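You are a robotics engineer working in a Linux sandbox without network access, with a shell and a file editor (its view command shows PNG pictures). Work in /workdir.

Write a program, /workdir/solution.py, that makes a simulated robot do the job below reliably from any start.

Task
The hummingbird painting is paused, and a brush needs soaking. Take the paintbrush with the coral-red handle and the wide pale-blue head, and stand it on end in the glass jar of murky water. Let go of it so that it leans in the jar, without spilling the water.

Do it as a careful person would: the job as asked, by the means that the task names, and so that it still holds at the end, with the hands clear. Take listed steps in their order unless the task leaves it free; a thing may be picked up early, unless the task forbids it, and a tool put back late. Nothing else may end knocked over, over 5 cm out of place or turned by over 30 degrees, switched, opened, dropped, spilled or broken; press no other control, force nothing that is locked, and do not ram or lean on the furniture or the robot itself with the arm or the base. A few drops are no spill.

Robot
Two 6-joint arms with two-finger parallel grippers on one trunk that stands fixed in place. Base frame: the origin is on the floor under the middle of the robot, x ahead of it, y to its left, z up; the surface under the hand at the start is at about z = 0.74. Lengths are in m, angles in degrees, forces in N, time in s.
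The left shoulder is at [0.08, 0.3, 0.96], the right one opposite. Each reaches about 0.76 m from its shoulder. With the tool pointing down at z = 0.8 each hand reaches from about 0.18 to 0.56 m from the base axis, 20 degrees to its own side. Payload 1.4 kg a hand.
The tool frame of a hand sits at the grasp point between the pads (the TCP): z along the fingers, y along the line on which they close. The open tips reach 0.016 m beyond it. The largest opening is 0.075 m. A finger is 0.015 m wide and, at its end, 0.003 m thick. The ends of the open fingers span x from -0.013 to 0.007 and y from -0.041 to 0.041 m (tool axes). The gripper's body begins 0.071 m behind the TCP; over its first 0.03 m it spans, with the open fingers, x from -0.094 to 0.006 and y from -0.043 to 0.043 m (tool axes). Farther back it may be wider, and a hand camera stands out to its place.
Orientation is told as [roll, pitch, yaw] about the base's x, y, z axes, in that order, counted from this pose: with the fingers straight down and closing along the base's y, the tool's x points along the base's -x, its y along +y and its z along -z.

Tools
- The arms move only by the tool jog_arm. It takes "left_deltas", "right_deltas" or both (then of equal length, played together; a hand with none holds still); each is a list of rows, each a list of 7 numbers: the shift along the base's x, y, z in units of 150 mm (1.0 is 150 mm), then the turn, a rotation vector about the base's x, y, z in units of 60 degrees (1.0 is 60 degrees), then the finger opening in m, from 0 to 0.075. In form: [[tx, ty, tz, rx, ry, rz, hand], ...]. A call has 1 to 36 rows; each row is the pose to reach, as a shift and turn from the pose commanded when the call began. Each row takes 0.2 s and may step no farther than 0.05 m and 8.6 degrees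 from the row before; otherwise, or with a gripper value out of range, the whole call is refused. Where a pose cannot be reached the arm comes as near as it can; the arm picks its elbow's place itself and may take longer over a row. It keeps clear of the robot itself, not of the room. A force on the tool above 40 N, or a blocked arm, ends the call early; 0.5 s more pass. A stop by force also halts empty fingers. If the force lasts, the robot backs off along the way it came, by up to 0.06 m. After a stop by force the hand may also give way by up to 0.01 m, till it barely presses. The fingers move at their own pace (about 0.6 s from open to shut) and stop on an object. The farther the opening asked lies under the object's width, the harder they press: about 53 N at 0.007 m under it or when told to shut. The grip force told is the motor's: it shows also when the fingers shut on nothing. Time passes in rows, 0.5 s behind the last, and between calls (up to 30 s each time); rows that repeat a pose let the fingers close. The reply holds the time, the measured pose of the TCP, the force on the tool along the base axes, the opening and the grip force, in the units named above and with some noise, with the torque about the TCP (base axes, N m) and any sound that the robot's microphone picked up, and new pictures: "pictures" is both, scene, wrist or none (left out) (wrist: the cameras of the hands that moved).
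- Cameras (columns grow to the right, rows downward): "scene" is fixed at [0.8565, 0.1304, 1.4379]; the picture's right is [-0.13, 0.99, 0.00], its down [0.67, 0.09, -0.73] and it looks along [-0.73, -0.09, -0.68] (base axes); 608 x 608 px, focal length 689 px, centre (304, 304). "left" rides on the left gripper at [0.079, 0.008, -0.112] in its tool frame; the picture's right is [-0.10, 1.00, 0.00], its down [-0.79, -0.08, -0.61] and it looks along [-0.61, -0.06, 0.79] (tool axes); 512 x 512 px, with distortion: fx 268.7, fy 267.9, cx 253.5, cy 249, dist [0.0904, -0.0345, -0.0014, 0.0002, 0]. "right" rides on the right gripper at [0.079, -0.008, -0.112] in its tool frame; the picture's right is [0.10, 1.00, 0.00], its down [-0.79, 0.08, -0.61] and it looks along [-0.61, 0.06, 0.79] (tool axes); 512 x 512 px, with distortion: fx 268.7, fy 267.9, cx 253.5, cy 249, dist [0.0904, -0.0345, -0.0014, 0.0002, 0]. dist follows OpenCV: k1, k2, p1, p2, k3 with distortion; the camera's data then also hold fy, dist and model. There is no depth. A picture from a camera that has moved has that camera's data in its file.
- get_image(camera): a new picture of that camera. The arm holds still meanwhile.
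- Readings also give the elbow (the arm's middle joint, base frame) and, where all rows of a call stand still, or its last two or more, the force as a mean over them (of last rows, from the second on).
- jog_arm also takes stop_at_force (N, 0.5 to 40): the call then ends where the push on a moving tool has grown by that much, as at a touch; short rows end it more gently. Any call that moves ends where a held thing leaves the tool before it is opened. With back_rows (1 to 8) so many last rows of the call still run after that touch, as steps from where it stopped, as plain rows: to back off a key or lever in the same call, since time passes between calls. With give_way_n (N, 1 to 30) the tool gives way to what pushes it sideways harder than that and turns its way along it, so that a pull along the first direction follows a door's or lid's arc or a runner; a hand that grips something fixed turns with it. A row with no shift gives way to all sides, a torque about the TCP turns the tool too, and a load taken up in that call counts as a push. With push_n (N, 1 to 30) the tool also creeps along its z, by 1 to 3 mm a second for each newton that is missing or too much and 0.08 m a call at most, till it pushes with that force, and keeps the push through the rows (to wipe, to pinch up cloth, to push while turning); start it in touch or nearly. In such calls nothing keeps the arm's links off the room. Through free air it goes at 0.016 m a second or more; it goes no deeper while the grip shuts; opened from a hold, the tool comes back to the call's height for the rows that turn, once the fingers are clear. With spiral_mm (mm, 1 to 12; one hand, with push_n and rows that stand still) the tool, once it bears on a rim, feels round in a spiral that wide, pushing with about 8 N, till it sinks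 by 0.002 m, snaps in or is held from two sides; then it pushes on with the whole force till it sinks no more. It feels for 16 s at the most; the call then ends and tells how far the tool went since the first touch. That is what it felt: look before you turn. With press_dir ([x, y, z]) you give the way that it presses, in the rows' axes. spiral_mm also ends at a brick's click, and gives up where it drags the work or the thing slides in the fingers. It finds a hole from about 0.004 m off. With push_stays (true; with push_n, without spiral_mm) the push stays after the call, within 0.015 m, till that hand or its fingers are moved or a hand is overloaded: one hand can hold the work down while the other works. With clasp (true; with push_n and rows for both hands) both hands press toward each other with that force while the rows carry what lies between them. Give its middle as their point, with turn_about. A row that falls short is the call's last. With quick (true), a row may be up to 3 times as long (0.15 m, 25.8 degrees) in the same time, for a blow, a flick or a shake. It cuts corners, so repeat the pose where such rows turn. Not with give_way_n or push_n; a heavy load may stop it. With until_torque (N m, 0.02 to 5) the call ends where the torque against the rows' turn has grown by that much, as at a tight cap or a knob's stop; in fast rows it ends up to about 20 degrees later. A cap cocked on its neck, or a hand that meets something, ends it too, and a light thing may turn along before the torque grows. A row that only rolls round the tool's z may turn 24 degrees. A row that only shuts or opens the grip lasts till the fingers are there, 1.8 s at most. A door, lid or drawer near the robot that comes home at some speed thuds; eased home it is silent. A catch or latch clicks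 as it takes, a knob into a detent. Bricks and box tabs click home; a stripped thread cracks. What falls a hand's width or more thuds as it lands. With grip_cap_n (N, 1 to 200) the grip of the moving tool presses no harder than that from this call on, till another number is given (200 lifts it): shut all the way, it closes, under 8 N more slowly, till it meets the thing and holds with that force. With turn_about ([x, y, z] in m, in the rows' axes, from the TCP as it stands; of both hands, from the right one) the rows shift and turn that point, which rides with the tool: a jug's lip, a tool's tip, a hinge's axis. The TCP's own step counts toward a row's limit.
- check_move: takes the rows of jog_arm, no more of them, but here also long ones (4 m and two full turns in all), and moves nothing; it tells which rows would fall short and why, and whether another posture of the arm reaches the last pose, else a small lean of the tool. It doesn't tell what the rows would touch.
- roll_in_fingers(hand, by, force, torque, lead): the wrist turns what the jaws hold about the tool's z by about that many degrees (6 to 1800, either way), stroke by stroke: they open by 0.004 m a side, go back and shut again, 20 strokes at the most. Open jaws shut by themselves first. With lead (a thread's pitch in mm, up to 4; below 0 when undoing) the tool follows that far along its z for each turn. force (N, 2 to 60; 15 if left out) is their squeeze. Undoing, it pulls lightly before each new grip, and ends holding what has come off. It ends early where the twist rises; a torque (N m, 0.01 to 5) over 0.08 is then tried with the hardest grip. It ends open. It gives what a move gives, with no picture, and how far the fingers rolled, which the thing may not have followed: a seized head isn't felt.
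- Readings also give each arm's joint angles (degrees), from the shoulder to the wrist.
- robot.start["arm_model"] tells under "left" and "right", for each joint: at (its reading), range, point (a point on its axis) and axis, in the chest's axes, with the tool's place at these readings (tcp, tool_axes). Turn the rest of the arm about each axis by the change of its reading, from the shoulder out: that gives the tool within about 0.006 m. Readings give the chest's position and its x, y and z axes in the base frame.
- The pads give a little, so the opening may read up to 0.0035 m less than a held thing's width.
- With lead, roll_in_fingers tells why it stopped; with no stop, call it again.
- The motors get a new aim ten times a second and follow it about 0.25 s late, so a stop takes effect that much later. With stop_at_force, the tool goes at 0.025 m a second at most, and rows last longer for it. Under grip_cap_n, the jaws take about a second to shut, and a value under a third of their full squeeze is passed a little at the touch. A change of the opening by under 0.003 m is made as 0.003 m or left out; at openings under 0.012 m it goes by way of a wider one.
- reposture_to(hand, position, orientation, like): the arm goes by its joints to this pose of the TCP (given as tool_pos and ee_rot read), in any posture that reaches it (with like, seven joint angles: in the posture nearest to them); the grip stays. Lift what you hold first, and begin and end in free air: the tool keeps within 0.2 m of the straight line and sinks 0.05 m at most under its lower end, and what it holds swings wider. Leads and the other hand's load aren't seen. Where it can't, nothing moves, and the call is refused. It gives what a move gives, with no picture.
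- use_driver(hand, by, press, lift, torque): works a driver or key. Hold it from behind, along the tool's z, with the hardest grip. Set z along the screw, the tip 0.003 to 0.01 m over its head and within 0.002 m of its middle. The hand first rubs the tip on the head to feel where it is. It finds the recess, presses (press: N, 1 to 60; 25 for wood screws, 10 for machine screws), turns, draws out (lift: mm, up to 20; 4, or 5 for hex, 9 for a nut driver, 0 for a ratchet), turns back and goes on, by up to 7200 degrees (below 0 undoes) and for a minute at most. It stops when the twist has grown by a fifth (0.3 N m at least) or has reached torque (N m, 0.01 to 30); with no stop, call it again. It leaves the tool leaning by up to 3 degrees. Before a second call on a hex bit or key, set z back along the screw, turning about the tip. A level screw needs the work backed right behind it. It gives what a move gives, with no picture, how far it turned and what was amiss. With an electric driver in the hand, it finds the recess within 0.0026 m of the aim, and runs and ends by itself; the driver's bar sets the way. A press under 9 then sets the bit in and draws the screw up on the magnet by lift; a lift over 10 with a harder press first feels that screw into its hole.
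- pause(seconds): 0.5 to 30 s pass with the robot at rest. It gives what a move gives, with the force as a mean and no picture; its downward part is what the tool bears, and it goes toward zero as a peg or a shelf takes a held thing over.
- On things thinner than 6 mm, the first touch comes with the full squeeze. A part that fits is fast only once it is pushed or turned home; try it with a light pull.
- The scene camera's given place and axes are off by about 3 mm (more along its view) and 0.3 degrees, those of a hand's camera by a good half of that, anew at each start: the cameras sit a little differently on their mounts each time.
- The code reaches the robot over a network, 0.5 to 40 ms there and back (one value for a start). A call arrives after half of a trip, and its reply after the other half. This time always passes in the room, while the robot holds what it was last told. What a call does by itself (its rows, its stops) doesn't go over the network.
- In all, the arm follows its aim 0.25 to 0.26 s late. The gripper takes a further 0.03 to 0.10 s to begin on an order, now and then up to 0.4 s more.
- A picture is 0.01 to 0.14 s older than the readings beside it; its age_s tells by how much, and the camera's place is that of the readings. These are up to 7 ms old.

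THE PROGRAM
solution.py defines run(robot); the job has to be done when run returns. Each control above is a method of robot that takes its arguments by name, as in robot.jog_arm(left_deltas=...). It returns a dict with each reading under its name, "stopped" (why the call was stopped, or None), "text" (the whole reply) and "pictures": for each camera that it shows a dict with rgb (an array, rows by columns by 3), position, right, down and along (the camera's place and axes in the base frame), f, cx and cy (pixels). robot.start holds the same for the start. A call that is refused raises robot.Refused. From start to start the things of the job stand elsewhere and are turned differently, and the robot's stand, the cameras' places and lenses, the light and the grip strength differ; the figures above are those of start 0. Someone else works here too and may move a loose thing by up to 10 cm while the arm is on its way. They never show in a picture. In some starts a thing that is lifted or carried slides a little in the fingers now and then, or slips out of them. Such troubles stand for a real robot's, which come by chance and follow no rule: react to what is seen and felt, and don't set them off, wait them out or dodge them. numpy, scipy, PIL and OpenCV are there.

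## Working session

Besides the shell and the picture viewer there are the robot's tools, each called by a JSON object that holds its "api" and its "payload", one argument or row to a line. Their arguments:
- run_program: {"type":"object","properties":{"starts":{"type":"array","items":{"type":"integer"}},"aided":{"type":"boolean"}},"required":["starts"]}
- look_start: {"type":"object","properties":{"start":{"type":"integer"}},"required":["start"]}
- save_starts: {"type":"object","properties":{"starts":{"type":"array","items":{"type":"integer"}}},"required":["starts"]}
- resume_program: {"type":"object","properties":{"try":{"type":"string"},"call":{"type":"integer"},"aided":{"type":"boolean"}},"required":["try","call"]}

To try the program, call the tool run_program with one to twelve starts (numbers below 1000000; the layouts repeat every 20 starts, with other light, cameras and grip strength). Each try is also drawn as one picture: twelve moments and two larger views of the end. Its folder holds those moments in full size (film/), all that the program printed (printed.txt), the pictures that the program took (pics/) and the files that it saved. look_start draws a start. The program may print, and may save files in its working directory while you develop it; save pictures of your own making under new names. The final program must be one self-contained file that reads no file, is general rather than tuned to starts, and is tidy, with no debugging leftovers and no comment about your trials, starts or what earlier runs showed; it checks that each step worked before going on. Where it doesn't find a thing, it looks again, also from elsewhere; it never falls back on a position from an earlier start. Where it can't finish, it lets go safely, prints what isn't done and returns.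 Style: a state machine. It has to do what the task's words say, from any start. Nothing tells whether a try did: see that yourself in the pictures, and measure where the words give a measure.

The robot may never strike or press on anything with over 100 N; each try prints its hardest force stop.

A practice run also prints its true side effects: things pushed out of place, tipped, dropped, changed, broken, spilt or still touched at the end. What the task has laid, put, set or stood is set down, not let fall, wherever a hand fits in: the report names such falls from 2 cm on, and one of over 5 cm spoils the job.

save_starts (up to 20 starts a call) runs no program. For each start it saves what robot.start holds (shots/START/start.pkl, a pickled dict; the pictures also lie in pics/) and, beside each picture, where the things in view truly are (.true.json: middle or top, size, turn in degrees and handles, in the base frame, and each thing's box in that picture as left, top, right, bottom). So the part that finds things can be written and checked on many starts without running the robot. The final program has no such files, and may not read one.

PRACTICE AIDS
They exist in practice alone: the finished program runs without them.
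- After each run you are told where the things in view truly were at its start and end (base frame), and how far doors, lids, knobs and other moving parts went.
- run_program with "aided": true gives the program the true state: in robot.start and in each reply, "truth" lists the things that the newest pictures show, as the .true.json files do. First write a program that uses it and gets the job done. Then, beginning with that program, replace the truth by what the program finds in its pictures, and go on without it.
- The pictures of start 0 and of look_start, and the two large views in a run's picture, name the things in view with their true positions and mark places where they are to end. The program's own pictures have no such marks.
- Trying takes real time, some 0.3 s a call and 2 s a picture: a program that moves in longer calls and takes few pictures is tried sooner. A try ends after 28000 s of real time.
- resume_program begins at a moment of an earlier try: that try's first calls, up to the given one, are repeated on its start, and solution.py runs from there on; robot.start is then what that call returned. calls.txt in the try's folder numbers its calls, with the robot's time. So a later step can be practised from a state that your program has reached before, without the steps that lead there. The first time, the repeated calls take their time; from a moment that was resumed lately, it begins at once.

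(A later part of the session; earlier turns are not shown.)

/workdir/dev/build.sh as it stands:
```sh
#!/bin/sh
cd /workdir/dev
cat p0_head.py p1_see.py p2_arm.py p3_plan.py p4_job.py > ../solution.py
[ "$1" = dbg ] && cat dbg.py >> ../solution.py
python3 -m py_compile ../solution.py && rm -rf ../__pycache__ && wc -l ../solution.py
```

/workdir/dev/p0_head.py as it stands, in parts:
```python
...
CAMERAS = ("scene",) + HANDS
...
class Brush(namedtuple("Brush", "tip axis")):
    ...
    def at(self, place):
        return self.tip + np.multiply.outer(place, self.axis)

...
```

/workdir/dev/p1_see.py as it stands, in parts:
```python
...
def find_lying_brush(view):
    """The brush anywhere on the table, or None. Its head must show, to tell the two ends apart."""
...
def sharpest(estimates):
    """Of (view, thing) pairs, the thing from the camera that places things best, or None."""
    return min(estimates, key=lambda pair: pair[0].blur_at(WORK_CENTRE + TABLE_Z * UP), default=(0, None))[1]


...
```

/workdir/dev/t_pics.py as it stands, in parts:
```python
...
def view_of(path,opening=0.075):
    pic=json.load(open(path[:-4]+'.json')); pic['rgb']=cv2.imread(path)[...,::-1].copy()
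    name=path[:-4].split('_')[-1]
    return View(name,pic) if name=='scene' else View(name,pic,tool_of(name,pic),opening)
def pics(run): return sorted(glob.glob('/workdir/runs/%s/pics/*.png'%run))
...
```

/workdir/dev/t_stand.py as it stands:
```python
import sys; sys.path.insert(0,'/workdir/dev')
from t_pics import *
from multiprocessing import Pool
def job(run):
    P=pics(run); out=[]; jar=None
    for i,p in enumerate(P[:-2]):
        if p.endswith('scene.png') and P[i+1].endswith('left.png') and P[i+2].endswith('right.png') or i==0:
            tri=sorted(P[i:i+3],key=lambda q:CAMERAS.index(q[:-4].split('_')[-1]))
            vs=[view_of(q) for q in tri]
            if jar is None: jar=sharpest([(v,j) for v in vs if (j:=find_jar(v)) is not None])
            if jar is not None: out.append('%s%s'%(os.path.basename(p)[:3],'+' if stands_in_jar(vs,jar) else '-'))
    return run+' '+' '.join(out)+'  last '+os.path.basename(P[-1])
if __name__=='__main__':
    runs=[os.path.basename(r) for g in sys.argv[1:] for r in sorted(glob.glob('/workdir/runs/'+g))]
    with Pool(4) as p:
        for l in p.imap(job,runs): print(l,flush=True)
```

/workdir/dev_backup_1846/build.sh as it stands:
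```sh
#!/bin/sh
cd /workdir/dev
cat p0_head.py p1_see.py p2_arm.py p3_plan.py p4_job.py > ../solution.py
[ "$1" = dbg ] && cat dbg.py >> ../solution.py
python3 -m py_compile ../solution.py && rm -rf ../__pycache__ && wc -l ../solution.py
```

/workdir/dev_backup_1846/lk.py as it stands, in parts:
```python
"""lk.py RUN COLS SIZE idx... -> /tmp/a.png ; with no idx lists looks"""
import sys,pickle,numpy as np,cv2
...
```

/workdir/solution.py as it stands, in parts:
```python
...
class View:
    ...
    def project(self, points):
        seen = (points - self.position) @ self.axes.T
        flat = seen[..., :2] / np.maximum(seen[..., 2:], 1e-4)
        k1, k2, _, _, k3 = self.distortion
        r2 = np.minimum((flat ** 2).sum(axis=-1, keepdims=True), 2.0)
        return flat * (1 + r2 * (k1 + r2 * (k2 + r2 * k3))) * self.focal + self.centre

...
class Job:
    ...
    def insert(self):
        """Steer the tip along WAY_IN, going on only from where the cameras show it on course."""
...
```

```bash
cd /workdir && sh dev/build.sh && grep -c DEBUG solution.py; sed -n '/^class Job/,/def approach/p' solution.py; sed -n '/def release/,/def recover/p' solution.py
```

```text
1207 ../solution.py
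0
class Job:
    """Each state is a method that does one step, checks it and returns the next state.

    survey -> approach -> straddle -> pick_up -> lay_down -> back_off -> survey
    pick_up -> carry -> take_watch -> insert -> release -> inspect -> finish
    Trouble in any state leads to recover, and too many rounds to give_up.
    """

    MOST_VISITS = 10

    def __init__(self, robot):
        self.rig, self.clutter = Rig(robot), Clutter()
        self.planner, self.plan = Planner(self.rig, None, self.clutter), None
        self.brush = None  # the lying brush, as the grasping hand's camera has it
        self.held = None  # the brush in the tool frame, while it is held
        self.stage = self.watch = 0  # how far along WAY_IN and WATCH_ANGLES the job is
        self.rims = {}  # each watching camera's last sighting of the jar's rim
        self.head_checks = 0  # how often the head has been seen at the end that goes into the jar
        self.failures = Counter()  # of each grasp, with the brush lying as it does
        self.visits = Counter()  # to each state
        self.problem = "it took too many attempts"

    def run(self):
        state = self.survey
        while state:
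            self.visits[state] += 1
            try:
                state = state() if self.visits[state] <= self.MOST_VISITS else self.give_up
            except Trouble as trouble:
                self.problem, state = str(trouble), self.recover

    @property
    def hand(self):
        return self.plan.grasp.hand

    # States

    def survey(self):
        """Find jar and brush and plan the grasp, looking from further places if need be."""
        brushes, jars, plan = [], [], None
        for lookout in (None,) + LOOKOUTS:
            views = self.look_over_table(lookout)
            brushes += [(view, brush) for view in views if (brush := find_lying_brush(view))]
            jars += [(view, jar) for view in views if (jar := find_jar(view)) is not None]
            brush, jar = sharpest(brushes), sharpest(jars)
            self.planner = Planner(self.rig, jar, self.clutter)
            if jars and self.visits[self.carry] and stands_in_jar(views, jar):
                return self.finish
            if brushes and jars:
                if self.plan and shift_between(brush, self.plan.brush) > 0.03:
                    self.failures.clear()
                plan = self.planner.plan(flattened(brush), self.failures, self.visits[self.lay_down])
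                if plan.room >= 0.005:
                    break
        if not plan:
            self.problem = f"the {'brush' if jars else 'jar'} was not found"
            return self.give_up
        if plan.room < Planner.TOO_TIGHT:
            self.problem = "no arm can safely take the brush there"
            return self.give_up
        self.plan, self.brush = plan, plan.brush
        return self.approach

    def approach(self):
    def release(self):
        """Let the handle tip onto the rim and draw the fingers back."""
        self.let_go()
        self.rig.shift(self.hand, 0.03 * UP - 0.07 * self.rig.pose(self.hand).axes[:, 2])
        return self.inspect

    def inspect(self):
        """See that the brush stays leaning in the jar, looking from further places if need be."""
        for lookout in (None,) + LOOKOUTS:
            if stands_in_jar(self.look_over_table(lookout), self.planner.jar):
                return self.finish
        return self.survey

    def finish(self):
        self.clear_hands()
        print("Done: the brush leans head down in the jar.")

    def recover(self):
```

{"api": "run_program", "payload": {
  "starts": [110,111,112,113,114,115,116,117,118,119],
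  "aided": false
}}

```text
start 110: the program ran to its end; ended at 79 s after 63 calls; force stops 0; side effects: none; picture: runs/014_start110/film.png
truly, at the start (base frame, m): wide paintbrush middle [0.383, -0.011, 0.744], turned -140.0 degrees; water jar middle [0.593, 0.128, 0.787], turned 68.0 degrees; pot lid middle [0.525, 0.23, 0.787], turned -90.0 degrees; pot of red paint middle [0.525, 0.23, 0.765], turned -90.0 degrees; bottle cap middle [0.515, -0.263, 0.857], turned -95.0 degrees; pot lid middle [0.522, 0.325, 0.787], turned -90.0 degrees; pot of white paint middle [0.522, 0.325, 0.765], turned -90.0 degrees; bottle of green paint middle [0.515, -0.263, 0.801], turned -95.0 degrees; bottle cap middle [0.508, -0.33, 0.857], turned -100.0 degrees; pot lid middle [0.615, 0.22, 0.787], turned -90.0 degrees; pot of purple paint middle [0.615, 0.22, 0.765], turned -90.0 degrees; bottle of orange paint middle [0.508, -0.33, 0.801], turned -100.0 degrees; bottle cap middle [0.505, -0.395, 0.857], turned -80.0 degrees
truly, at the end (base frame, m): wide paintbrush middle [0.61, 0.125, 0.821], turned 162.0 degrees; water jar middle [0.593, 0.128, 0.787], turned 68.0 degrees; bottle cap middle [0.505, -0.395, 0.857], turned -80.0 degrees; bottle cap middle [0.508, -0.33, 0.857], turned -100.0 degrees; bottle cap middle [0.562, -0.385, 0.857], turned -70.0 degrees; bottle of yellow paint middle [0.505, -0.395, 0.801], turned -80.0 degrees; bottle cap middle [0.515, -0.263, 0.857], turned -95.0 degrees; bottle of orange paint middle [0.508, -0.33, 0.801], turned -100.0 degrees; pot lid middle [0.522, 0.325, 0.787], turned -90.0 degrees; bottle of blue paint middle [0.562, -0.385, 0.801], turned -70.0 degrees; bottle of green paint middle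 [0.515, -0.263, 0.801], turned -95.0 degrees; pot of white paint middle [0.522, 0.325, 0.765], turned -90.0 degrees; pot lid middle [0.525, 0.23, 0.787], turned -90.0 degrees; turntable plate middle [0.57, -0.58, 0.787], turned to -0.0 degrees (shut 0.0, open 360.0); pot of red paint middle [0.525, 0.23, 0.765], turned -90.0 degrees; painting turntable middle [0.57, -0.58, 0.76], turned 0.0 degrees
truly, parts that move: turntable plate turns from 0 (shut) to 360 (open) degrees: -0 at the start, -0 to -0 on the way, -0 at the end
Done: the brush leans head down in the jar.

start 111: the program ran to its end; ended at 116 s after 105 calls; force stops 0; side effects: none; picture: runs/014_start111/film.png
truly, at the start (base frame, m): wide paintbrush middle [0.307, -0.05, 0.744], turned 14.0 degrees; water jar middle [0.465, -0.068, 0.787], turned 90.0 degrees; bottle cap middle [0.515, -0.263, 0.857], turned -95.0 degrees; bottle cap middle [0.508, -0.33, 0.857], turned -100.0 degrees; bottle of green paint middle [0.515, -0.263, 0.801], turned -95.0 degrees; bottle cap middle [0.505, -0.395, 0.857], turned -80.0 degrees; bottle of orange paint middle [0.508, -0.33, 0.801], turned -100.0 degrees; pot lid middle [0.525, 0.23, 0.787], turned -90.0 degrees; bottle cap middle [0.562, -0.385, 0.857], turned -70.0 degrees; bottle of yellow paint middle [0.505, -0.395, 0.801], turned -80.0 degrees; pot of red paint middle [0.525, 0.23, 0.765], turned -90.0 degrees; bottle of blue paint middle [0.562, -0.385, 0.801], turned -70.0 degrees; pot lid middle [0.522, 0.325, 0.787], turned -90.0 degrees; pot of white paint middle [0.522, 0.325, 0.765], turned -90.0 degrees; pot lid middle [0.615, 0.22, 0.787], turned -90.0 degrees
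truly, at the end (base frame, m): wide paintbrush middle [0.479, -0.057, 0.821], turned -144.0 degrees; water jar middle [0.465, -0.068, 0.787], turned 90.0 degrees; bottle cap middle [0.505, -0.395, 0.857], turned -80.0 degrees; bottle cap middle [0.508, -0.33, 0.857], turned -100.0 degrees; bottle of yellow paint middle [0.505, -0.395, 0.801], turned -80.0 degrees; bottle cap middle [0.562, -0.385, 0.857], turned -70.0 degrees; bottle cap middle [0.515, -0.263, 0.857], turned -95.0 degrees; bottle of orange paint middle [0.508, -0.33, 0.801], turned -100.0 degrees; pot lid middle [0.522, 0.325, 0.787], turned -90.0 degrees; bottle of blue paint middle [0.562, -0.385, 0.801], turned -70.0 degrees; pot of white paint middle [0.522, 0.325, 0.765], turned -90.0 degrees; bottle of green paint middle [0.515, -0.263, 0.801], turned -95.0 degrees; pot lid middle [0.525, 0.23, 0.787], turned -90.0 degrees; pot of red paint middle [0.525, 0.23, 0.765], turned -90.0 degrees; turntable plate middle [0.57, -0.58, 0.787], turned to -0.0 degrees (shut 0.0, open 360.0); painting turntable middle [0.57, -0.58, 0.76], turned 0.0 degrees
truly, parts that move: turntable plate turns from 0 (shut) to 360 (open) degrees: -0 at the start, -0 to -0 on the way, -0 at the end
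Done: the brush leans head down in the jar.

start 112: the program ran to its end; ended at 165 s after 128 calls; force stops 0; side effects: none; picture: runs/014_start112/film.png
truly, at the start (base frame, m): wide paintbrush middle [0.311, -0.217, 0.744], turned -27.0 degrees; water jar middle [0.418, 0.045, 0.787], turned 43.0 degrees; bottle cap middle [0.465, -0.263, 0.857], turned -95.0 degrees; bottle cap middle [0.458, -0.33, 0.857], turned -100.0 degrees; pot lid middle [0.472, 0.325, 0.787], turned -90.0 degrees; pot lid middle [0.475, 0.23, 0.787], turned -90.0 degrees; bottle of green paint middle [0.465, -0.263, 0.801], turned -95.0 degrees; pot of white paint middle [0.472, 0.325, 0.765], turned -90.0 degrees; pot of red paint middle [0.475, 0.23, 0.765], turned -90.0 degrees; bottle cap middle [0.455, -0.395, 0.857], turned -80.0 degrees; bottle of orange paint middle [0.458, -0.33, 0.801], turned -100.0 degrees; pot lid middle [0.565, 0.22, 0.787], turned -90.0 degrees; bottle of yellow paint middle [0.455, -0.395, 0.801], turned -80.0 degrees; pot of purple paint middle [0.565, 0.22, 0.765], turned -90.0 degrees; bottle of blue paint middle [0.512, -0.385, 0.801], turned -70.0 degrees; sponge middle [0.59, 0.38, 0.756]
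truly, at the end (base frame, m): wide paintbrush middle [0.43, 0.058, 0.82], turned -133.0 degrees; water jar middle [0.418, 0.045, 0.787], turned 43.0 degrees; bottle cap middle [0.455, -0.395, 0.857], turned -80.0 degrees; bottle cap middle [0.458, -0.33, 0.857], turned -100.0 degrees; bottle cap middle [0.512, -0.385, 0.857], turned -70.0 degrees; bottle of yellow paint middle [0.455, -0.395, 0.801], turned -80.0 degrees; bottle cap middle [0.465, -0.263, 0.857], turned -95.0 degrees; bottle of orange paint middle [0.458, -0.33, 0.801], turned -100.0 degrees; pot lid middle [0.472, 0.325, 0.787], turned -90.0 degrees; bottle of blue paint middle [0.512, -0.385, 0.801], turned -70.0 degrees; pot of white paint middle [0.472, 0.325, 0.765], turned -90.0 degrees; bottle of green paint middle [0.465, -0.263, 0.801], turned -95.0 degrees; pot lid middle [0.475, 0.23, 0.787], turned -90.0 degrees; turntable plate middle [0.52, -0.58, 0.787], turned to -0.0 degrees (shut 0.0, open 360.0); pot of red paint middle [0.475, 0.23, 0.765], turned -90.0 degrees; painting turntable middle [0.52, -0.58, 0.76], turned 0.0 degrees
truly, parts that move: turntable plate turns from 0 (shut) to 360 (open) degrees: -0 at the start, -0 to -0 on the way, -0 at the end
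Done: the brush leans head down in the jar.

start 113: the program ran to its end; ended at 141 s after 117 calls; force stops 0; side effects: none; picture: runs/014_start113/film.png
truly, at the start (base frame, m): wide paintbrush middle [0.41, -0.149, 0.744], turned 106.0 degrees; water jar middle [0.518, -0.016, 0.787], turned 157.0 degrees; bottle cap middle [0.565, -0.263, 0.857], turned -95.0 degrees; bottle cap middle [0.558, -0.33, 0.857], turned -100.0 degrees; bottle of green paint middle [0.565, -0.263, 0.801], turned -95.0 degrees; bottle cap middle [0.555, -0.395, 0.857], turned -80.0 degrees; bottle of orange paint middle [0.558, -0.33, 0.801], turned -100.0 degrees; bottle of yellow paint middle [0.555, -0.395, 0.801], turned -80.0 degrees; pot lid middle [0.575, 0.23, 0.787], turned -90.0 degrees; bottle cap middle [0.612, -0.385, 0.857], turned -70.0 degrees; pot of red paint middle [0.575, 0.23, 0.765], turned -90.0 degrees
truly, at the end (base frame, m): wide paintbrush middle [0.534, -0.023, 0.821], turned 146.0 degrees; water jar middle [0.518, -0.016, 0.787], turned 157.0 degrees; bottle cap middle [0.555, -0.395, 0.857], turned -80.0 degrees; bottle cap middle [0.558, -0.33, 0.857], turned -100.0 degrees; bottle of yellow paint middle [0.555, -0.395, 0.801], turned -80.0 degrees; bottle cap middle [0.565, -0.263, 0.857], turned -95.0 degrees; bottle cap middle [0.612, -0.385, 0.857], turned -70.0 degrees; bottle of orange paint middle [0.558, -0.33, 0.801], turned -100.0 degrees; bottle of green paint middle [0.565, -0.263, 0.801], turned -95.0 degrees; bottle of blue paint middle [0.612, -0.385, 0.801], turned -70.0 degrees; pot of white paint middle [0.572, 0.325, 0.765], turned -90.0 degrees; turntable plate middle [0.62, -0.58, 0.787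], turned to -0.0 degrees (shut 0.0, open 360.0)
truly, parts that move: turntable plate turns from 0 (shut) to 360 (open) degrees: -0 at the start, -0 to -0 on the way, -0 at the end
Done: the brush leans head down in the jar.

start 114: the program ran to its end; ended at 158 s after 121 calls; force stops 0; side effects: none; picture: runs/014_start114/film.png
truly, at the start (base frame, m): wide paintbrush middle [0.414, -0.131, 0.744], turned -158.0 degrees; water jar middle [0.491, 0.134, 0.787], turned -65.0 degrees; bottle cap middle [0.505, -0.345, 0.857], turned -80.0 degrees; bottle cap middle [0.508, -0.28, 0.857], turned -100.0 degrees; bottle of yellow paint middle [0.505, -0.345, 0.801], turned -80.0 degrees; pot lid middle [0.525, 0.28, 0.787], turned -90.0 degrees; bottle cap middle [0.562, -0.335, 0.857], turned -70.0 degrees; bottle of orange paint middle [0.508, -0.28, 0.801], turned -100.0 degrees; pot of red paint middle [0.525, 0.28, 0.765], turned -90.0 degrees; bottle cap middle [0.515, -0.213, 0.857], turned -95.0 degrees; bottle of blue paint middle [0.562, -0.335, 0.801], turned -70.0 degrees; turntable plate middle [0.57, -0.53, 0.787], turned to -0.0 degrees (shut 0.0, open 360.0); pot lid middle [0.522, 0.375, 0.787], turned -90.0 degrees; bottle of green paint middle [0.515, -0.213, 0.801], turned -95.0 degrees; used-up paint tub middle [0.5, -0.655, 0.755], turned 20.0 degrees; pot lid middle [0.615, 0.27, 0.787], turned -90.0 degrees
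truly, at the end (base frame, m): wide paintbrush middle [0.508, 0.13, 0.821], turned 158.0 degrees; water jar middle [0.491, 0.134, 0.787], turned -65.0 degrees; bottle cap middle [0.505, -0.345, 0.857], turned -80.0 degrees; bottle cap middle [0.508, -0.28, 0.857], turned -100.0 degrees; bottle of yellow paint middle [0.505, -0.345, 0.801], turned -80.0 degrees; bottle cap middle [0.562, -0.335, 0.857], turned -70.0 degrees; bottle cap middle [0.515, -0.213, 0.857], turned -95.0 degrees; pot lid middle [0.522, 0.375, 0.787], turned -90.0 degrees; bottle of orange paint middle [0.508, -0.28, 0.801], turned -100.0 degrees; bottle of blue paint middle [0.562, -0.335, 0.801], turned -70.0 degrees; pot of white paint middle [0.522, 0.375, 0.765], turned -90.0 degrees; pot lid middle [0.525, 0.28, 0.787], turned -90.0 degrees; bottle of green paint middle [0.515, -0.213, 0.801], turned -95.0 degrees; turntable plate middle [0.57, -0.53, 0.787], turned to -0.0 degrees (shut 0.0, open 360.0); pot of red paint middle [0.525, 0.28, 0.765], turned -90.0 degrees; painting turntable middle [0.57, -0.53, 0.76], turned 0.0 degrees
truly, parts that move: turntable plate turns from 0 (shut) to 360 (open) degrees: -0 at the start, -0 to -0 on the way, -0 at the end
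Done: the brush leans head down in the jar.

start 115: the program ran to its end; ended at 121 s after 83 calls; force stops 0; side effects: none; picture: runs/014_start115/film.png
truly, at the start (base frame, m): wide paintbrush middle [0.321, -0.14, 0.744], turned 85.0 degrees; water jar middle [0.488, -0.052, 0.787], turned -80.0 degrees; bottle cap middle [0.515, -0.263, 0.857], turned -95.0 degrees; bottle cap middle [0.508, -0.33, 0.857], turned -100.0 degrees; bottle of green paint middle [0.515, -0.263, 0.801], turned -95.0 degrees; bottle of orange paint middle [0.508, -0.33, 0.801], turned -100.0 degrees; pot lid middle [0.522, 0.325, 0.787], turned -90.0 degrees; pot lid middle [0.525, 0.23, 0.787], turned -90.0 degrees; bottle of yellow paint middle [0.505, -0.395, 0.801], turned -80.0 degrees; pot of white paint middle [0.522, 0.325, 0.765], turned -90.0 degrees; pot of red paint middle [0.525, 0.23, 0.765], turned -90.0 degrees; pot lid middle [0.615, 0.22, 0.787], turned -90.0 degrees; pot of purple paint middle [0.615, 0.22, 0.765], turned -90.0 degrees; sponge middle [0.64, 0.38, 0.756]
truly, at the end (base frame, m): wide paintbrush middle [0.504, -0.045, 0.82], turned -154.0 degrees; water jar middle [0.488, -0.052, 0.787], turned -80.0 degrees; bottle cap middle [0.505, -0.395, 0.857], turned -80.0 degrees; bottle cap middle [0.508, -0.33, 0.857], turned -100.0 degrees; bottle of yellow paint middle [0.505, -0.395, 0.801], turned -80.0 degrees; bottle cap middle [0.562, -0.385, 0.857], turned -70.0 degrees; bottle cap middle [0.515, -0.263, 0.857], turned -95.0 degrees; bottle of orange paint middle [0.508, -0.33, 0.801], turned -100.0 degrees; pot lid middle [0.522, 0.325, 0.787], turned -90.0 degrees; bottle of blue paint middle [0.562,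 -0.385, 0.801], turned -70.0 degrees; pot of white paint middle [0.522, 0.325, 0.765], turned -90.0 degrees; bottle of green paint middle [0.515, -0.263, 0.801], turned -95.0 degrees; pot lid middle [0.525, 0.23, 0.787], turned -90.0 degrees; pot of red paint middle [0.525, 0.23, 0.765], turned -90.0 degrees; turntable plate middle [0.57, -0.58, 0.787], turned to -0.0 degrees (shut 0.0, open 360.0); painting turntable middle [0.57, -0.58, 0.76], turned 0.0 degrees
truly, parts that move: turntable plate turns from 0 (shut) to 360 (open) degrees: -0 at the start, -0 to -0 on the way, -0 at the end
Done: the brush leans head down in the jar.

start 116: the program ran to its end; ended at 164 s after 134 calls; force stops 0; side effects: none; picture: runs/014_start116/film.png
truly, at the start (base frame, m): wide paintbrush middle [0.448, -0.129, 0.744], turned -82.0 degrees; water jar middle [0.562, 0.202, 0.787], turned -68.0 degrees; bottle cap middle [0.555, -0.295, 0.857], turned -80.0 degrees; bottle cap middle [0.558, -0.23, 0.857], turned -100.0 degrees; bottle of yellow paint middle [0.555, -0.295, 0.801], turned -80.0 degrees; bottle cap middle [0.612, -0.285, 0.857], turned -70.0 degrees; turntable plate middle [0.62, -0.48, 0.787], turned to -0.0 degrees (shut 0.0, open 360.0); bottle of orange paint middle [0.558, -0.23, 0.801], turned -100.0 degrees; bottle cap middle [0.565, -0.163, 0.857], turned -95.0 degrees; bottle of blue paint middle [0.612, -0.285, 0.801], turned -70.0 degrees; painting turntable middle [0.62, -0.48, 0.76], turned 0.0 degrees
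truly, at the end (base frame, m): wide paintbrush middle [0.579, 0.197, 0.82], turned 166.0 degrees; water jar middle [0.562, 0.202, 0.787], turned -67.0 degrees; bottle cap middle [0.555, -0.295, 0.857], turned -80.0 degrees; bottle cap middle [0.558, -0.23, 0.857], turned -100.0 degrees; pot lid middle [0.572, 0.425, 0.787], turned -90.0 degrees; bottle of yellow paint middle [0.555, -0.295, 0.801], turned -80.0 degrees; bottle cap middle [0.612, -0.285, 0.857], turned -70.0 degrees; pot lid middle [0.575, 0.33, 0.787], turned -90.0 degrees; pot of white paint middle [0.572, 0.425, 0.765], turned -90.0 degrees; bottle of orange paint middle [0.558, -0.23, 0.801], turned -100.0 degrees; pot of red paint middle [0.575, 0.33, 0.765], turned -90.0 degrees; turntable plate middle [0.62, -0.48, 0.787], turned to -0.0 degrees (shut 0.0, open 360.0); bottle cap middle [0.565, -0.163, 0.857], turned -95.0 degrees; bottle of blue paint middle [0.612, -0.285, 0.801], turned -70.0 degrees; painting turntable middle [0.62, -0.48, 0.76], turned 0.0 degrees; bottle of green paint middle [0.565, -0.163, 0.801], turned -95.0 degrees
truly, parts that move: turntable plate turns from 0 (shut) to 360 (open) degrees: -0 at the start, -0 to -0 on the way, -0 at the end
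Done: the brush leans head down in the jar.

start 117: the program ran to its end; ended at 178 s after 129 calls; force stops 0; side effects: none; picture: runs/014_start117/film.png
truly, at the start (base frame, m): wide paintbrush middle [0.345, 0.008, 0.744], turned -63.0 degrees; water jar middle [0.493, 0.169, 0.787], turned -134.0 degrees; bottle cap middle [0.505, -0.295, 0.857], turned -80.0 degrees; bottle cap middle [0.508, -0.23, 0.857], turned -100.0 degrees; bottle of yellow paint middle [0.505, -0.295, 0.801], turned -80.0 degrees; bottle of orange paint middle [0.508, -0.23, 0.801], turned -100.0 degrees; bottle cap middle [0.562, -0.285, 0.857], turned -70.0 degrees; bottle cap middle [0.515, -0.163, 0.857], turned -95.0 degrees; bottle of blue paint middle [0.562, -0.285, 0.801], turned -70.0 degrees; bottle of green paint middle [0.515, -0.163, 0.801], turned -95.0 degrees; turntable plate middle [0.57, -0.48, 0.787], turned to -0.0 degrees (shut 0.0, open 360.0); painting turntable middle [0.57, -0.48, 0.76], turned 0.0 degrees; pot lid middle [0.525, 0.33, 0.787], turned -90.0 degrees; pot of red paint middle [0.525, 0.33, 0.765], turned -90.0 degrees; pot lid middle [0.522, 0.425, 0.787], turned -90.0 degrees; pot of white paint middle [0.522, 0.425, 0.765], turned -90.0 degrees
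truly, at the end (base frame, m): wide paintbrush middle [0.51, 0.164, 0.821], turned 162.0 degrees; water jar middle [0.493, 0.169, 0.787], turned -133.0 degrees; bottle cap middle [0.505, -0.295, 0.857], turned -80.0 degrees; bottle cap middle [0.508, -0.23, 0.857], turned -100.0 degrees; pot lid middle [0.522, 0.425, 0.787], turned -90.0 degrees; bottle of yellow paint middle [0.505, -0.295, 0.801], turned -80.0 degrees; bottle cap middle [0.562, -0.285, 0.857], turned -70.0 degrees; pot lid middle [0.525, 0.33, 0.787], turned -90.0 degrees; pot of white paint middle [0.522, 0.425, 0.765], turned -90.0 degrees; pot of red paint middle [0.525, 0.33, 0.765], turned -90.0 degrees; bottle of orange paint middle [0.508, -0.23, 0.801], turned -100.0 degrees; turntable plate middle [0.57, -0.48, 0.787], turned to -0.0 degrees (shut 0.0, open 360.0); bottle cap middle [0.515, -0.163, 0.857], turned -95.0 degrees; bottle of blue paint middle [0.562, -0.285, 0.801], turned -70.0 degrees; painting turntable middle [0.57, -0.48, 0.76], turned 0.0 degrees; pot lid middle [0.615, 0.32, 0.787], turned -90.0 degrees
truly, parts that move: turntable plate turns from 0 (shut) to 360 (open) degrees: -0 at the start, -0 to -0 on the way, -0 at the end
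Done: the brush leans head down in the jar.

start 118: the program ran to its end; ended at 109 s after 84 calls; force stops 0; side effects: none; picture: runs/014_start118/film.png
truly, at the start (base frame, m): wide paintbrush middle [0.338, -0.115, 0.744], turned -156.0 degrees; water jar middle [0.493, 0.062, 0.787], turned 53.0 degrees; bottle cap middle [0.515, -0.263, 0.857], turned -95.0 degrees; bottle cap middle [0.508, -0.33, 0.857], turned -100.0 degrees; bottle of green paint middle [0.515, -0.263, 0.801], turned -95.0 degrees; bottle cap middle [0.505, -0.395, 0.857], turned -80.0 degrees; bottle of orange paint middle [0.508, -0.33, 0.801], turned -100.0 degrees; bottle cap middle [0.562, -0.385, 0.857], turned -70.0 degrees; pot lid middle [0.525, 0.23, 0.787], turned -90.0 degrees; bottle of yellow paint middle [0.505, -0.395, 0.801], turned -80.0 degrees; pot of red paint middle [0.525, 0.23, 0.765], turned -90.0 degrees; bottle of blue paint middle [0.562, -0.385, 0.801], turned -70.0 degrees; pot lid middle [0.522, 0.325, 0.787], turned -90.0 degrees; bare clay hummingbird middle [0.623, -0.02, 0.764], turned -160.0 degrees
truly, at the end (base frame, m): wide paintbrush middle [0.509, 0.055, 0.82], turned 152.0 degrees; water jar middle [0.493, 0.062, 0.787], turned 53.0 degrees; bottle cap middle [0.505, -0.395, 0.857], turned -80.0 degrees; bottle cap middle [0.508, -0.33, 0.857], turned -100.0 degrees; bottle of yellow paint middle [0.505, -0.395, 0.801], turned -80.0 degrees; bottle cap middle [0.562, -0.385, 0.857], turned -70.0 degrees; bottle cap middle [0.515, -0.263, 0.857], turned -95.0 degrees; bottle of orange paint middle [0.508, -0.33, 0.801], turned -100.0 degrees; pot lid middle [0.522, 0.325, 0.787], turned -90.0 degrees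; bottle of blue paint middle [0.562, -0.385, 0.801], turned -70.0 degrees; bottle of green paint middle [0.515, -0.263, 0.801], turned -95.0 degrees; pot of white paint middle [0.522, 0.325, 0.765], turned -90.0 degrees; pot lid middle [0.525, 0.23, 0.787], turned -90.0 degrees; turntable plate middle [0.57, -0.58, 0.787], turned to -0.0 degrees (shut 0.0, open 360.0); pot of red paint middle [0.525, 0.23, 0.765], turned -90.0 degrees; painting turntable middle [0.57, -0.58, 0.76], turned 0.0 degrees
truly, parts that move: turntable plate turns from 0 (shut) to 360 (open) degrees: -0 at the start, -0 to -0 on the way, -0 at the end
Done: the brush leans head down in the jar.

start 119: the program ran to its end; ended at 123 s after 89 calls; force stops 0; side effects: none; picture: runs/014_start119/film.png
truly, at the start (base frame, m): wide paintbrush middle [0.343, -0.05, 0.744], turned 70.0 degrees; water jar middle [0.477, 0.011, 0.787], turned -43.0 degrees; bottle cap middle [0.515, -0.213, 0.857], turned -95.0 degrees; bottle cap middle [0.508, -0.28, 0.857], turned -100.0 degrees; bottle cap middle [0.505, -0.345, 0.857], turned -80.0 degrees; bottle of green paint middle [0.515, -0.213, 0.801], turned -95.0 degrees; bottle of orange paint middle [0.508, -0.28, 0.801], turned -100.0 degrees; bottle cap middle [0.562, -0.335, 0.857], turned -70.0 degrees; bottle of yellow paint middle [0.505, -0.345, 0.801], turned -80.0 degrees; bottle of blue paint middle [0.562, -0.335, 0.801], turned -70.0 degrees; pot lid middle [0.525, 0.28, 0.787], turned -90.0 degrees; pot of red paint middle [0.525, 0.28, 0.765], turned -90.0 degrees
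truly, at the end (base frame, m): wide paintbrush middle [0.49, -0.001, 0.82], turned 140.0 degrees; water jar middle [0.477, 0.011, 0.787], turned -43.0 degrees; bottle cap middle [0.505, -0.345, 0.857], turned -80.0 degrees; bottle cap middle [0.508, -0.28, 0.857], turned -100.0 degrees; bottle of yellow paint middle [0.505, -0.345, 0.801], turned -80.0 degrees; bottle cap middle [0.562, -0.335, 0.857], turned -70.0 degrees; pot lid middle [0.522, 0.375, 0.787], turned -90.0 degrees; bottle cap middle [0.515, -0.213, 0.857], turned -95.0 degrees; bottle of orange paint middle [0.508, -0.28, 0.801], turned -100.0 degrees; pot of white paint middle [0.522, 0.375, 0.765], turned -90.0 degrees; pot lid middle [0.525, 0.28, 0.787], turned -90.0 degrees; bottle of blue paint middle [0.562, -0.335, 0.801], turned -70.0 degrees; bottle of green paint middle [0.515, -0.213, 0.801], turned -95.0 degrees; turntable plate middle [0.57, -0.53, 0.787], turned to -0.0 degrees (shut 0.0, open 360.0); pot of red paint middle [0.525, 0.28, 0.765], turned -90.0 degrees; painting turntable middle [0.57, -0.53, 0.76], turned 0.0 degrees
truly, parts that move: turntable plate turns from 0 (shut) to 360 (open) degrees: -0 at the start, -0 to -0 on the way, -0 at the end
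Done: the brush leans head down in the jar.
```

```bash
cd /workdir; cp solution.py dev/solution_014.py; ls runs/014_start110 runs/014_start110/film; head -5 runs/014_start110/calls.txt; python3 - <<'E'
import sys; sys.path.insert(0,'dev')
from t_pics import *
J={110:(.593,.128),111:(.465,-.068),112:(.418,.045),113:(.518,-.016),114:(.491,.134),115:(.488,-.052),116:(.562,.202),117:(.493,.169),118:(.493,.062),119:(.477,.011)}
tiles=[]
for s,j in J.items():
    P=pics('014_start%d'%s)[-3:]; col=[]
    for p in P:
        v=view_of(p); c=np.array([*j,0.83]); px=v.project(c); r=0.125*v.focal[0]/np.linalg.norm(c-v.position)
        M=np.array([[120/r,0,120-px[0]*120/r],[0,120/r,120-px[1]*120/r]])
        t=cv2.warpAffine(v.rgb[...,::-1],M,(240,240),flags=cv2.INTER_CUBIC); cv2.putText(t,'%d %s'%(s,v.name),(3,14),0,.5,(255,255,255),1); col.append(t)
    tiles.append(np.vstack(col))
cv2.imwrite('/tmp/a.png',np.vstack([np.hstack(tiles[:5]),np.hstack(tiles[5:])]))
E
```

```text
runs/014_start110:
calls.txt
film
film.png
pics
printed.txt
solution.py

runs/014_start110/film:
00_0s.png
01_8s.png
02_18s.png
03_28s.png
04_35s.png
05_44s.png
06_49s.png
07_51s.png
08_54s.png
09_64s.png
10_73s.png
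11_79s.png
1 0.0 s get_image
2 0.1 s get_image
3 0.1 s get_image
4 8.3 s jog_arm
5 12.4 s jog_arm
```

View /tmp/a.png

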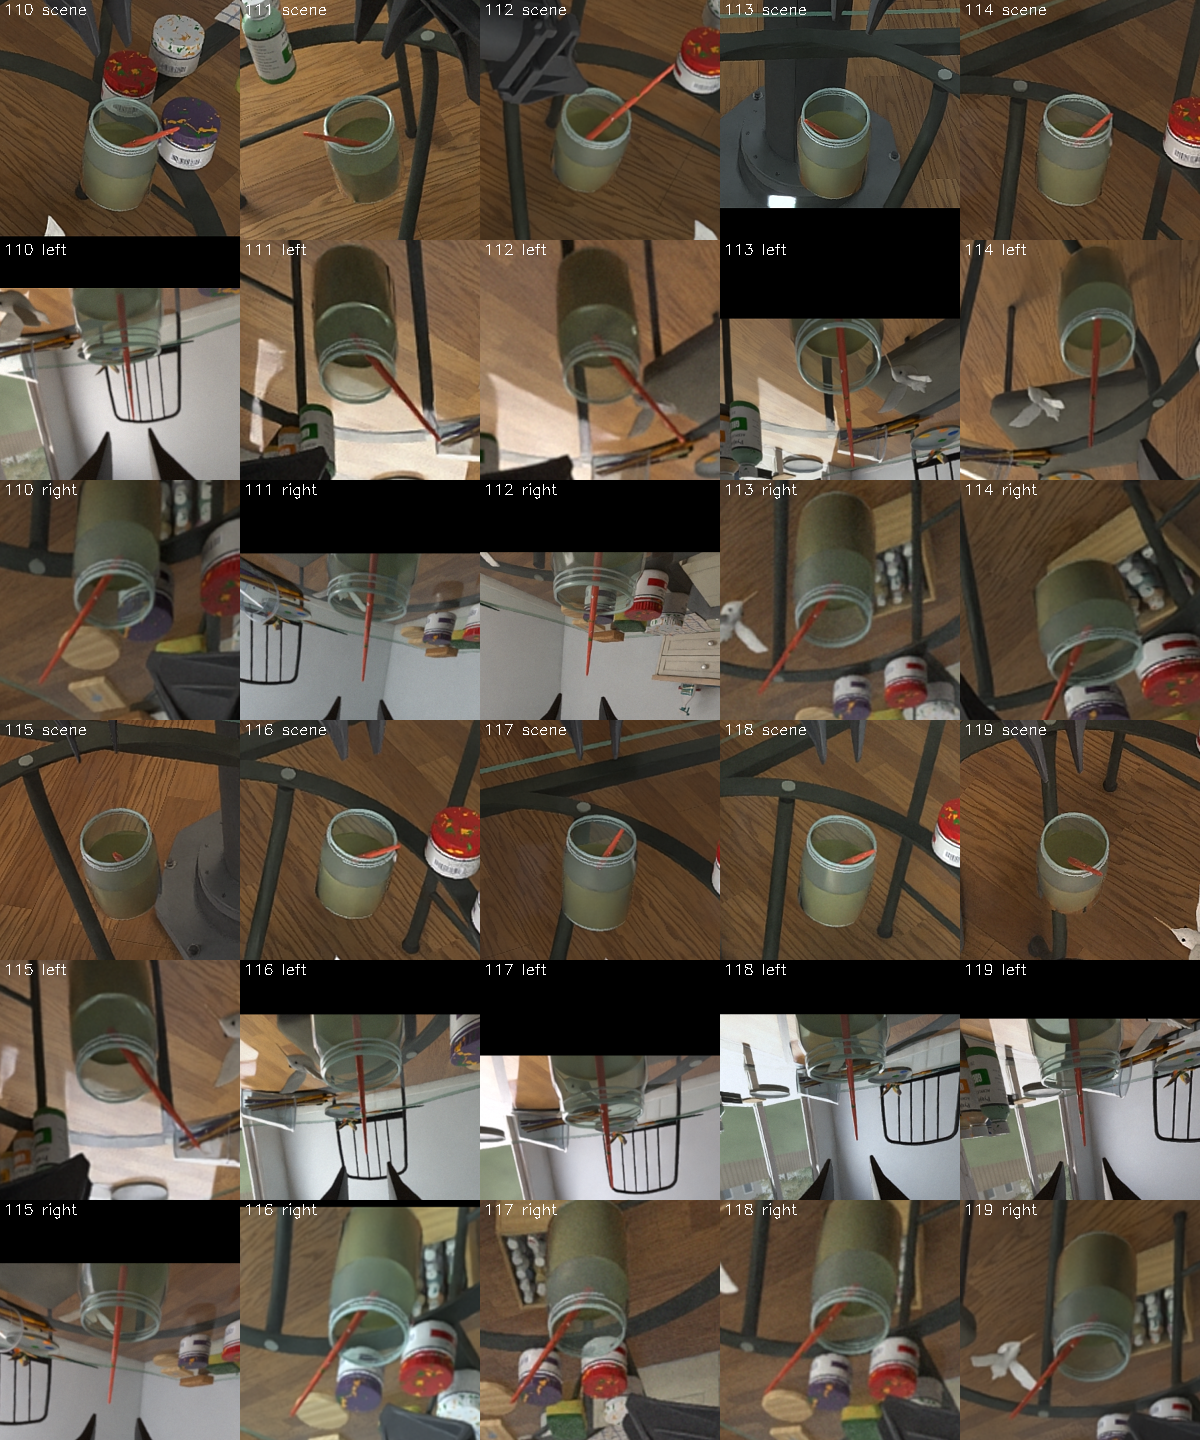

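```bash
cd /workdir && cat > dev/t_story.py <<'E'
import sys; sys.path.insert(0,'/workdir/dev')
from t_pics import *
from multiprocessing import Pool
def job(run):
    calls=[l.split() for l in open('/workdir/runs/%s/calls.txt'%run)]
    P=[p for p in pics(run) if not os.path.basename(p).startswith('000')]
    looks=[c for c in calls if c[3]=='get_image']; assert len(looks)==len(P),(run,len(looks),len(P))
    out=[]; i=0; last=0
    while i<len(P):
        n=int(looks[i][0]); gap=n-last-1; names=[p[:-4].split('_')[-1] for p in P[i:i+3]]
        if gap: out.append(str(gap))
        if names==list(CAMERAS) and int(looks[i+2][0])==n+2:
            vs=[view_of(p) for p in P[i:i+3]]
            b=sharpest([(v,b) for v in vs if (b:=find_lying_brush(v))])
            out.append('[%ss %s]'%(looks[i][1].split('.')[0],'%.2f,%.2f,%.0f'%(*b.at(.0925)[:2],np.degrees(np.arctan2(-b.axis[1],-b.axis[0]))) if b else '-'))
            i+=3; last=n+2
        else:
            out.append(names[0][0].upper()); i+=1; last=n
    return run+': '+' '.join(out)
if __name__=='__main__':
    runs=[os.path.basename(r) for g in sys.argv[1:] for r in sorted(glob.glob('/workdir/runs/'+g))]
    with Pool(2) as p:
        for l in p.imap(job,runs): print(l,flush=True)
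E
time python3 dev/t_story.py '014_*' '013_*'
```

```text
014_start110: [0s 0.39,-0.01,-140] 3 L 1 L 1 L 1 L 10 L 2 S 4 [47s 0.49,0.33,-70] 1 [48s 0.50,0.33,-68] 1 [50s 0.52,0.29,-67] 2 [52s 0.54,0.26,-78] 1 [54s 0.71,0.23,-142] 4 [59s 0.71,0.21,-151]
014_start111: [0s 0.31,-0.05,14] 3 R 1 R 1 R 1 R 14 R 8 [42s 0.36,-0.11,-40] 2 R 1 R 1 R 1 R 13 R 2 S 4 [83s 0.46,-0.28,88] 3 [86s 0.46,-0.27,95] 3 [89s 0.46,-0.24,94] 2 [91s 0.48,-0.20,103] 1 [93s 0.58,-0.20,139] 4 [98s -]
014_start112: [0s 0.30,-0.22,-24] 2 [9s -] 4 [29s 0.31,-0.21,-25] 4 [44s -] 4 R 1 R 1 R 1 R 10 R 19 [91s 0.35,-0.11,-46] 2 R 1 R 1 R 1 R 12 R 2 S 4 [133s 0.37,0.26,-87] 2 [135s 0.38,0.25,-89] 2 [137s 0.39,0.21,-89] 1 [139s 0.40,0.18,-93] 1 [140s 0.41,0.16,-98] 4 [145s -]
014_start113: [0s 0.41,-0.15,106] 4 R 1 R 1 R 1 R 13 R 20 [56s 0.36,-0.02,-136] 5 L 1 L 1 L 1 L 11 L 2 S 4 [109s 0.32,-0.03,-12] 2 [111s 0.31,-0.00,-1] 3 [115s 0.35,-0.01,-1] 2 [117s -] 1 [119s 0.67,0.12,-146] 5 [125s -]
014_start114: [0s 0.41,-0.13,-158] 3 [11s 0.41,-0.13,-157] 3 R 1 R 1 R 1 R 16 R 12 [60s 0.36,0.04,138] 5 L 1 L 1 L 1 L 1 L 10 L 2 S 4 [115s 0.26,0.36,-48] 1 [117s 0.31,0.33,-50] 1 [119s 0.34,0.30,-50] 2 [121s 0.38,0.26,-54] 2 [123s -] 4 [128s -] 3 [141s -]
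014_start115: [0s 0.32,-0.15,85] 2 [9s 0.32,-0.15,85] 4 [29s 0.32,-0.15,85] 4 [44s 0.32,-0.15,85] 4 R 1 R 1 R 1 R 12 R 2 S 4 [90s 0.30,-0.17,31] 3 [94s 0.34,-0.14,30] 2 [96s -] 1 [98s -] 4 [103s -]
014_start116: [0s 0.44,-0.12,-81] 3 [12s 0.44,-0.12,-81] 3 R 1 R 1 R 1 R 15 R 18 [62s 0.36,-0.06,-117] 5 L 1 L 1 L 2 [90s 0.31,-0.00,-115] 1 L 1 L 1 L 1 L 13 L 2 S 4 [130s 0.39,0.39,-51] 2 [132s 0.42,0.37,-54] 2 [135s 0.44,0.35,-54] 2 [137s -] 2 [139s 0.67,0.32,-145] 4 [144s -]
014_start117: [0s 0.34,0.01,-63] 3 L 1 L 1 L 1 L 13 L 19 [50s 0.36,0.05,-130] 4 [68s 0.36,0.05,-130] 4 [87s 0.36,0.05,-130] 4 [102s 0.36,0.05,-130] 4 L 1 L 1 L 1 L 13 L 2 S 4 [149s 0.26,0.33,-40] 1 [151s 0.30,0.30,-36] 2 [153s 0.35,0.27,-38] 1 [155s 0.37,0.26,-40] 3 [159s -]
014_start118: [0s 0.34,-0.11,-156] 3 R 1 R 1 R 1 R 2 [22s 0.29,-0.09,-156] 5 L 1 L 1 L 1 L 12 L 2 S 5 [78s 0.34,0.26,-57] 2 [80s 0.36,0.24,-57] 2 [82s 0.39,0.21,-57] 1 [84s 0.41,0.19,-61] 1 [86s -] 4 [91s -]
014_start119: [0s 0.34,-0.06,70] 2 [8s 0.34,-0.06,70] 4 [27s 0.34,-0.06,70] 4 [42s 0.34,-0.06,70] 4 L 1 L 1 L 1 L 12 L 2 S 4 [90s -] 2 [92s -] 2 [94s -] 3 [97s -] 2 [99s -] 4 [104s -]
013_start100: [0s 0.30,-0.12,97] 2 [9s 0.30,-0.12,97] 4 R 1 R 1 R 1 R 2 [32s 0.28,-0.07,97] 4 [49s 0.28,-0.07,97] 4 [69s 0.28,-0.07,97] 4 [84s 0.28,-0.07,97] 4 L 1 L 1 L 1 L 12 L 2 S 4 [129s 0.69,-0.08,-177] 1 [130s 0.71,-0.07,-180] 1 [132s 0.67,-0.08,-180] 2 [134s 0.63,-0.09,177] 1 [136s 0.60,-0.09,174] 4 [141s -]
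013_start101: [0s 0.51,-0.04,67] 2 [9s 0.51,-0.04,67] 4 R 1 R 1 R 1 R 2 [32s 0.43,-0.02,66] 1 R 1 R 1 R 1 R 10 R 14 [65s 0.36,-0.02,61] 4 L 1 L 1 L 1 L 14 L 2 S 5 [118s 0.32,0.19,-23] 2 [120s 0.32,0.20,-22] 2 [122s 0.36,0.19,-21] 2 [125s -] 1 [126s -] 4 [132s -]
013_start102: [0s 0.46,-0.26,84] 4 R 1 R 1 R 1 R 1 R 4 R 3 [29s 0.46,-0.26,84] 1 R 1 R 1 R 1 R 13 R 18 [70s 0.39,-0.05,30] 4 L 1 L 1 L 1 L 13 L 2 S 5 [127s -] 3 [130s -] 2 [133s -] 1 [134s -] 1 [136s -] 4 [141s -]
013_start103: [0s 0.29,-0.00,28] 2 [10s 0.29,-0.00,28] 3 R 1 R 1 R 1 R 2 [30s 0.36,-0.06,30] 4 L 1 L 1 L 1 L 14 L 2 S 5 [86s -] 1 [88s -] 2 [90s -] 2 [92s 0.57,0.25,-132] 3 [97s -]
013_start104: [0s 0.43,-0.16,-165] 3 R 1 R 1 R 1 R 13 R 18 [52s 0.39,-0.09,118] 1 R 1 R 1 R 1 R 12 R 2 S 4 [87s -] 1 [89s -] 2 [91s 0.38,0.16,-63] 1 [93s 0.40,0.16,-68] 4 [98s -]
013_start105: [0s 0.34,-0.08,82] 4 L 1 L 1 L 1 L 2 [25s 0.33,-0.03,83] 1 L 1 L 1 L 1 L 17 L 2 S 5 [67s 0.48,0.40,-81] 3 [70s 0.47,0.40,-86] 2 [73s 0.48,0.36,-86] 2 [75s -] 1 [77s 0.57,0.34,-120] 4 [82s -]
013_start106: [0s 0.44,-0.06,-97] 4 R 1 R 1 R 1 R 14 R 17 [50s 0.39,0.01,-118] 5 L 1 L 1 L 1 L 11 L 2 S 4 [107s 0.38,0.38,-51] 2 [110s 0.42,0.36,-52] 2 [113s 0.45,0.33,-51] 1 [114s 0.74,0.25,-147] 1 [116s -] 4 [121s -]
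013_start107: [0s 0.42,-0.14,-113] 2 [8s 0.42,-0.14,-113] 3 R 1 R 1 R 1 R 15 R 2 S 4 [54s -] 2 [57s -] 2 [59s -] 2 [62s -] 1 [63s -] 4 [68s -]
013_start108: [0s 0.36,0.03,-20] 3 L 1 L 1 L 1 L 12 L 17 [47s 0.39,0.02,44] 2 L 1 L 1 L 1 L 14 L 2 S 4 [92s 0.58,0.40,-91] 1 [93s 0.59,0.38,-95] 2 [96s -] 1 [98s -] 1 [99s -] 4 [104s 0.65,0.27,51] 3 [119s 0.65,0.27,51] 4 [139s 0.65,0.27,51] 4 [154s 0.65,0.27,51]
013_start109: [0s 0.42,-0.15,69] 4 R 1 R 1 R 1 R 2 [22s 0.37,-0.19,69] 1 R 1 R 1 R 1 R 1 R 14 R 4 [48s 0.36,-0.21,69] 1 R 1 R 1 R 1 R 14 R 18 [87s 0.34,-0.04,38] 4 L 1 L 1 L 1 L 14 L 2 S 5 [142s 0.29,0.22,-18] 2 [145s 0.29,0.23,-20] 3 [147s 0.32,0.22,-20] 2 [150s -] 1 [151s 0.64,0.11,160] 4 [156s -]
real	3m23.059s
user	6m37.580s
sys	0m3.272s
```

```bash
cd /workdir; cmp solution.py dev/solution_014.py && echo same; sed -n 26,42p runs/014_start111/calls.txt; ls runs/014_start111/film; ls runs/014_start111/pics | grep png | sed -n 7,16p; sed -n 36,52p runs/014_start114/calls.txt
```

```text
same
26 28.7 s jog_arm
27 29.4 s jog_arm
28 29.4 s get_image
29 30.4 s jog_arm
30 31.7 s jog_arm
31 35.9 s jog_arm
32 37.6 s jog_arm
33 38.3 s jog_arm
34 39.1 s jog_arm
35 40.0 s jog_arm
36 42.2 s jog_arm
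37 42.2 s get_image
38 42.2 s get_image
39 42.2 s get_image
40 50.2 s jog_arm
41 52.5 s jog_arm
42 52.6 s get_image
00_0s.png
01_9s.png
02_21s.png
03_38s.png
04_50s.png
05_60s.png
06_67s.png
07_82s.png
08_86s.png
09_93s.png
10_108s.png
11_116s.png
009_right.png
011_right.png
013_right.png
015_right.png
032_right.png
043_scene.png
044_left.png
045_right.png
049_right.png
051_right.png
36 41.7 s get_image
37 42.9 s jog_arm
38 44.2 s jog_arm
39 49.2 s jog_arm
40 51.7 s jog_arm
41 53.5 s jog_arm
42 54.2 s jog_arm
43 54.9 s jog_arm
44 55.7 s jog_arm
45 56.4 s jog_arm
46 57.2 s jog_arm
47 58.1 s jog_arm
48 60.2 s jog_arm
49 60.3 s get_image
50 60.3 s get_image
51 60.4 s get_image
52 68.3 s jog_arm
```

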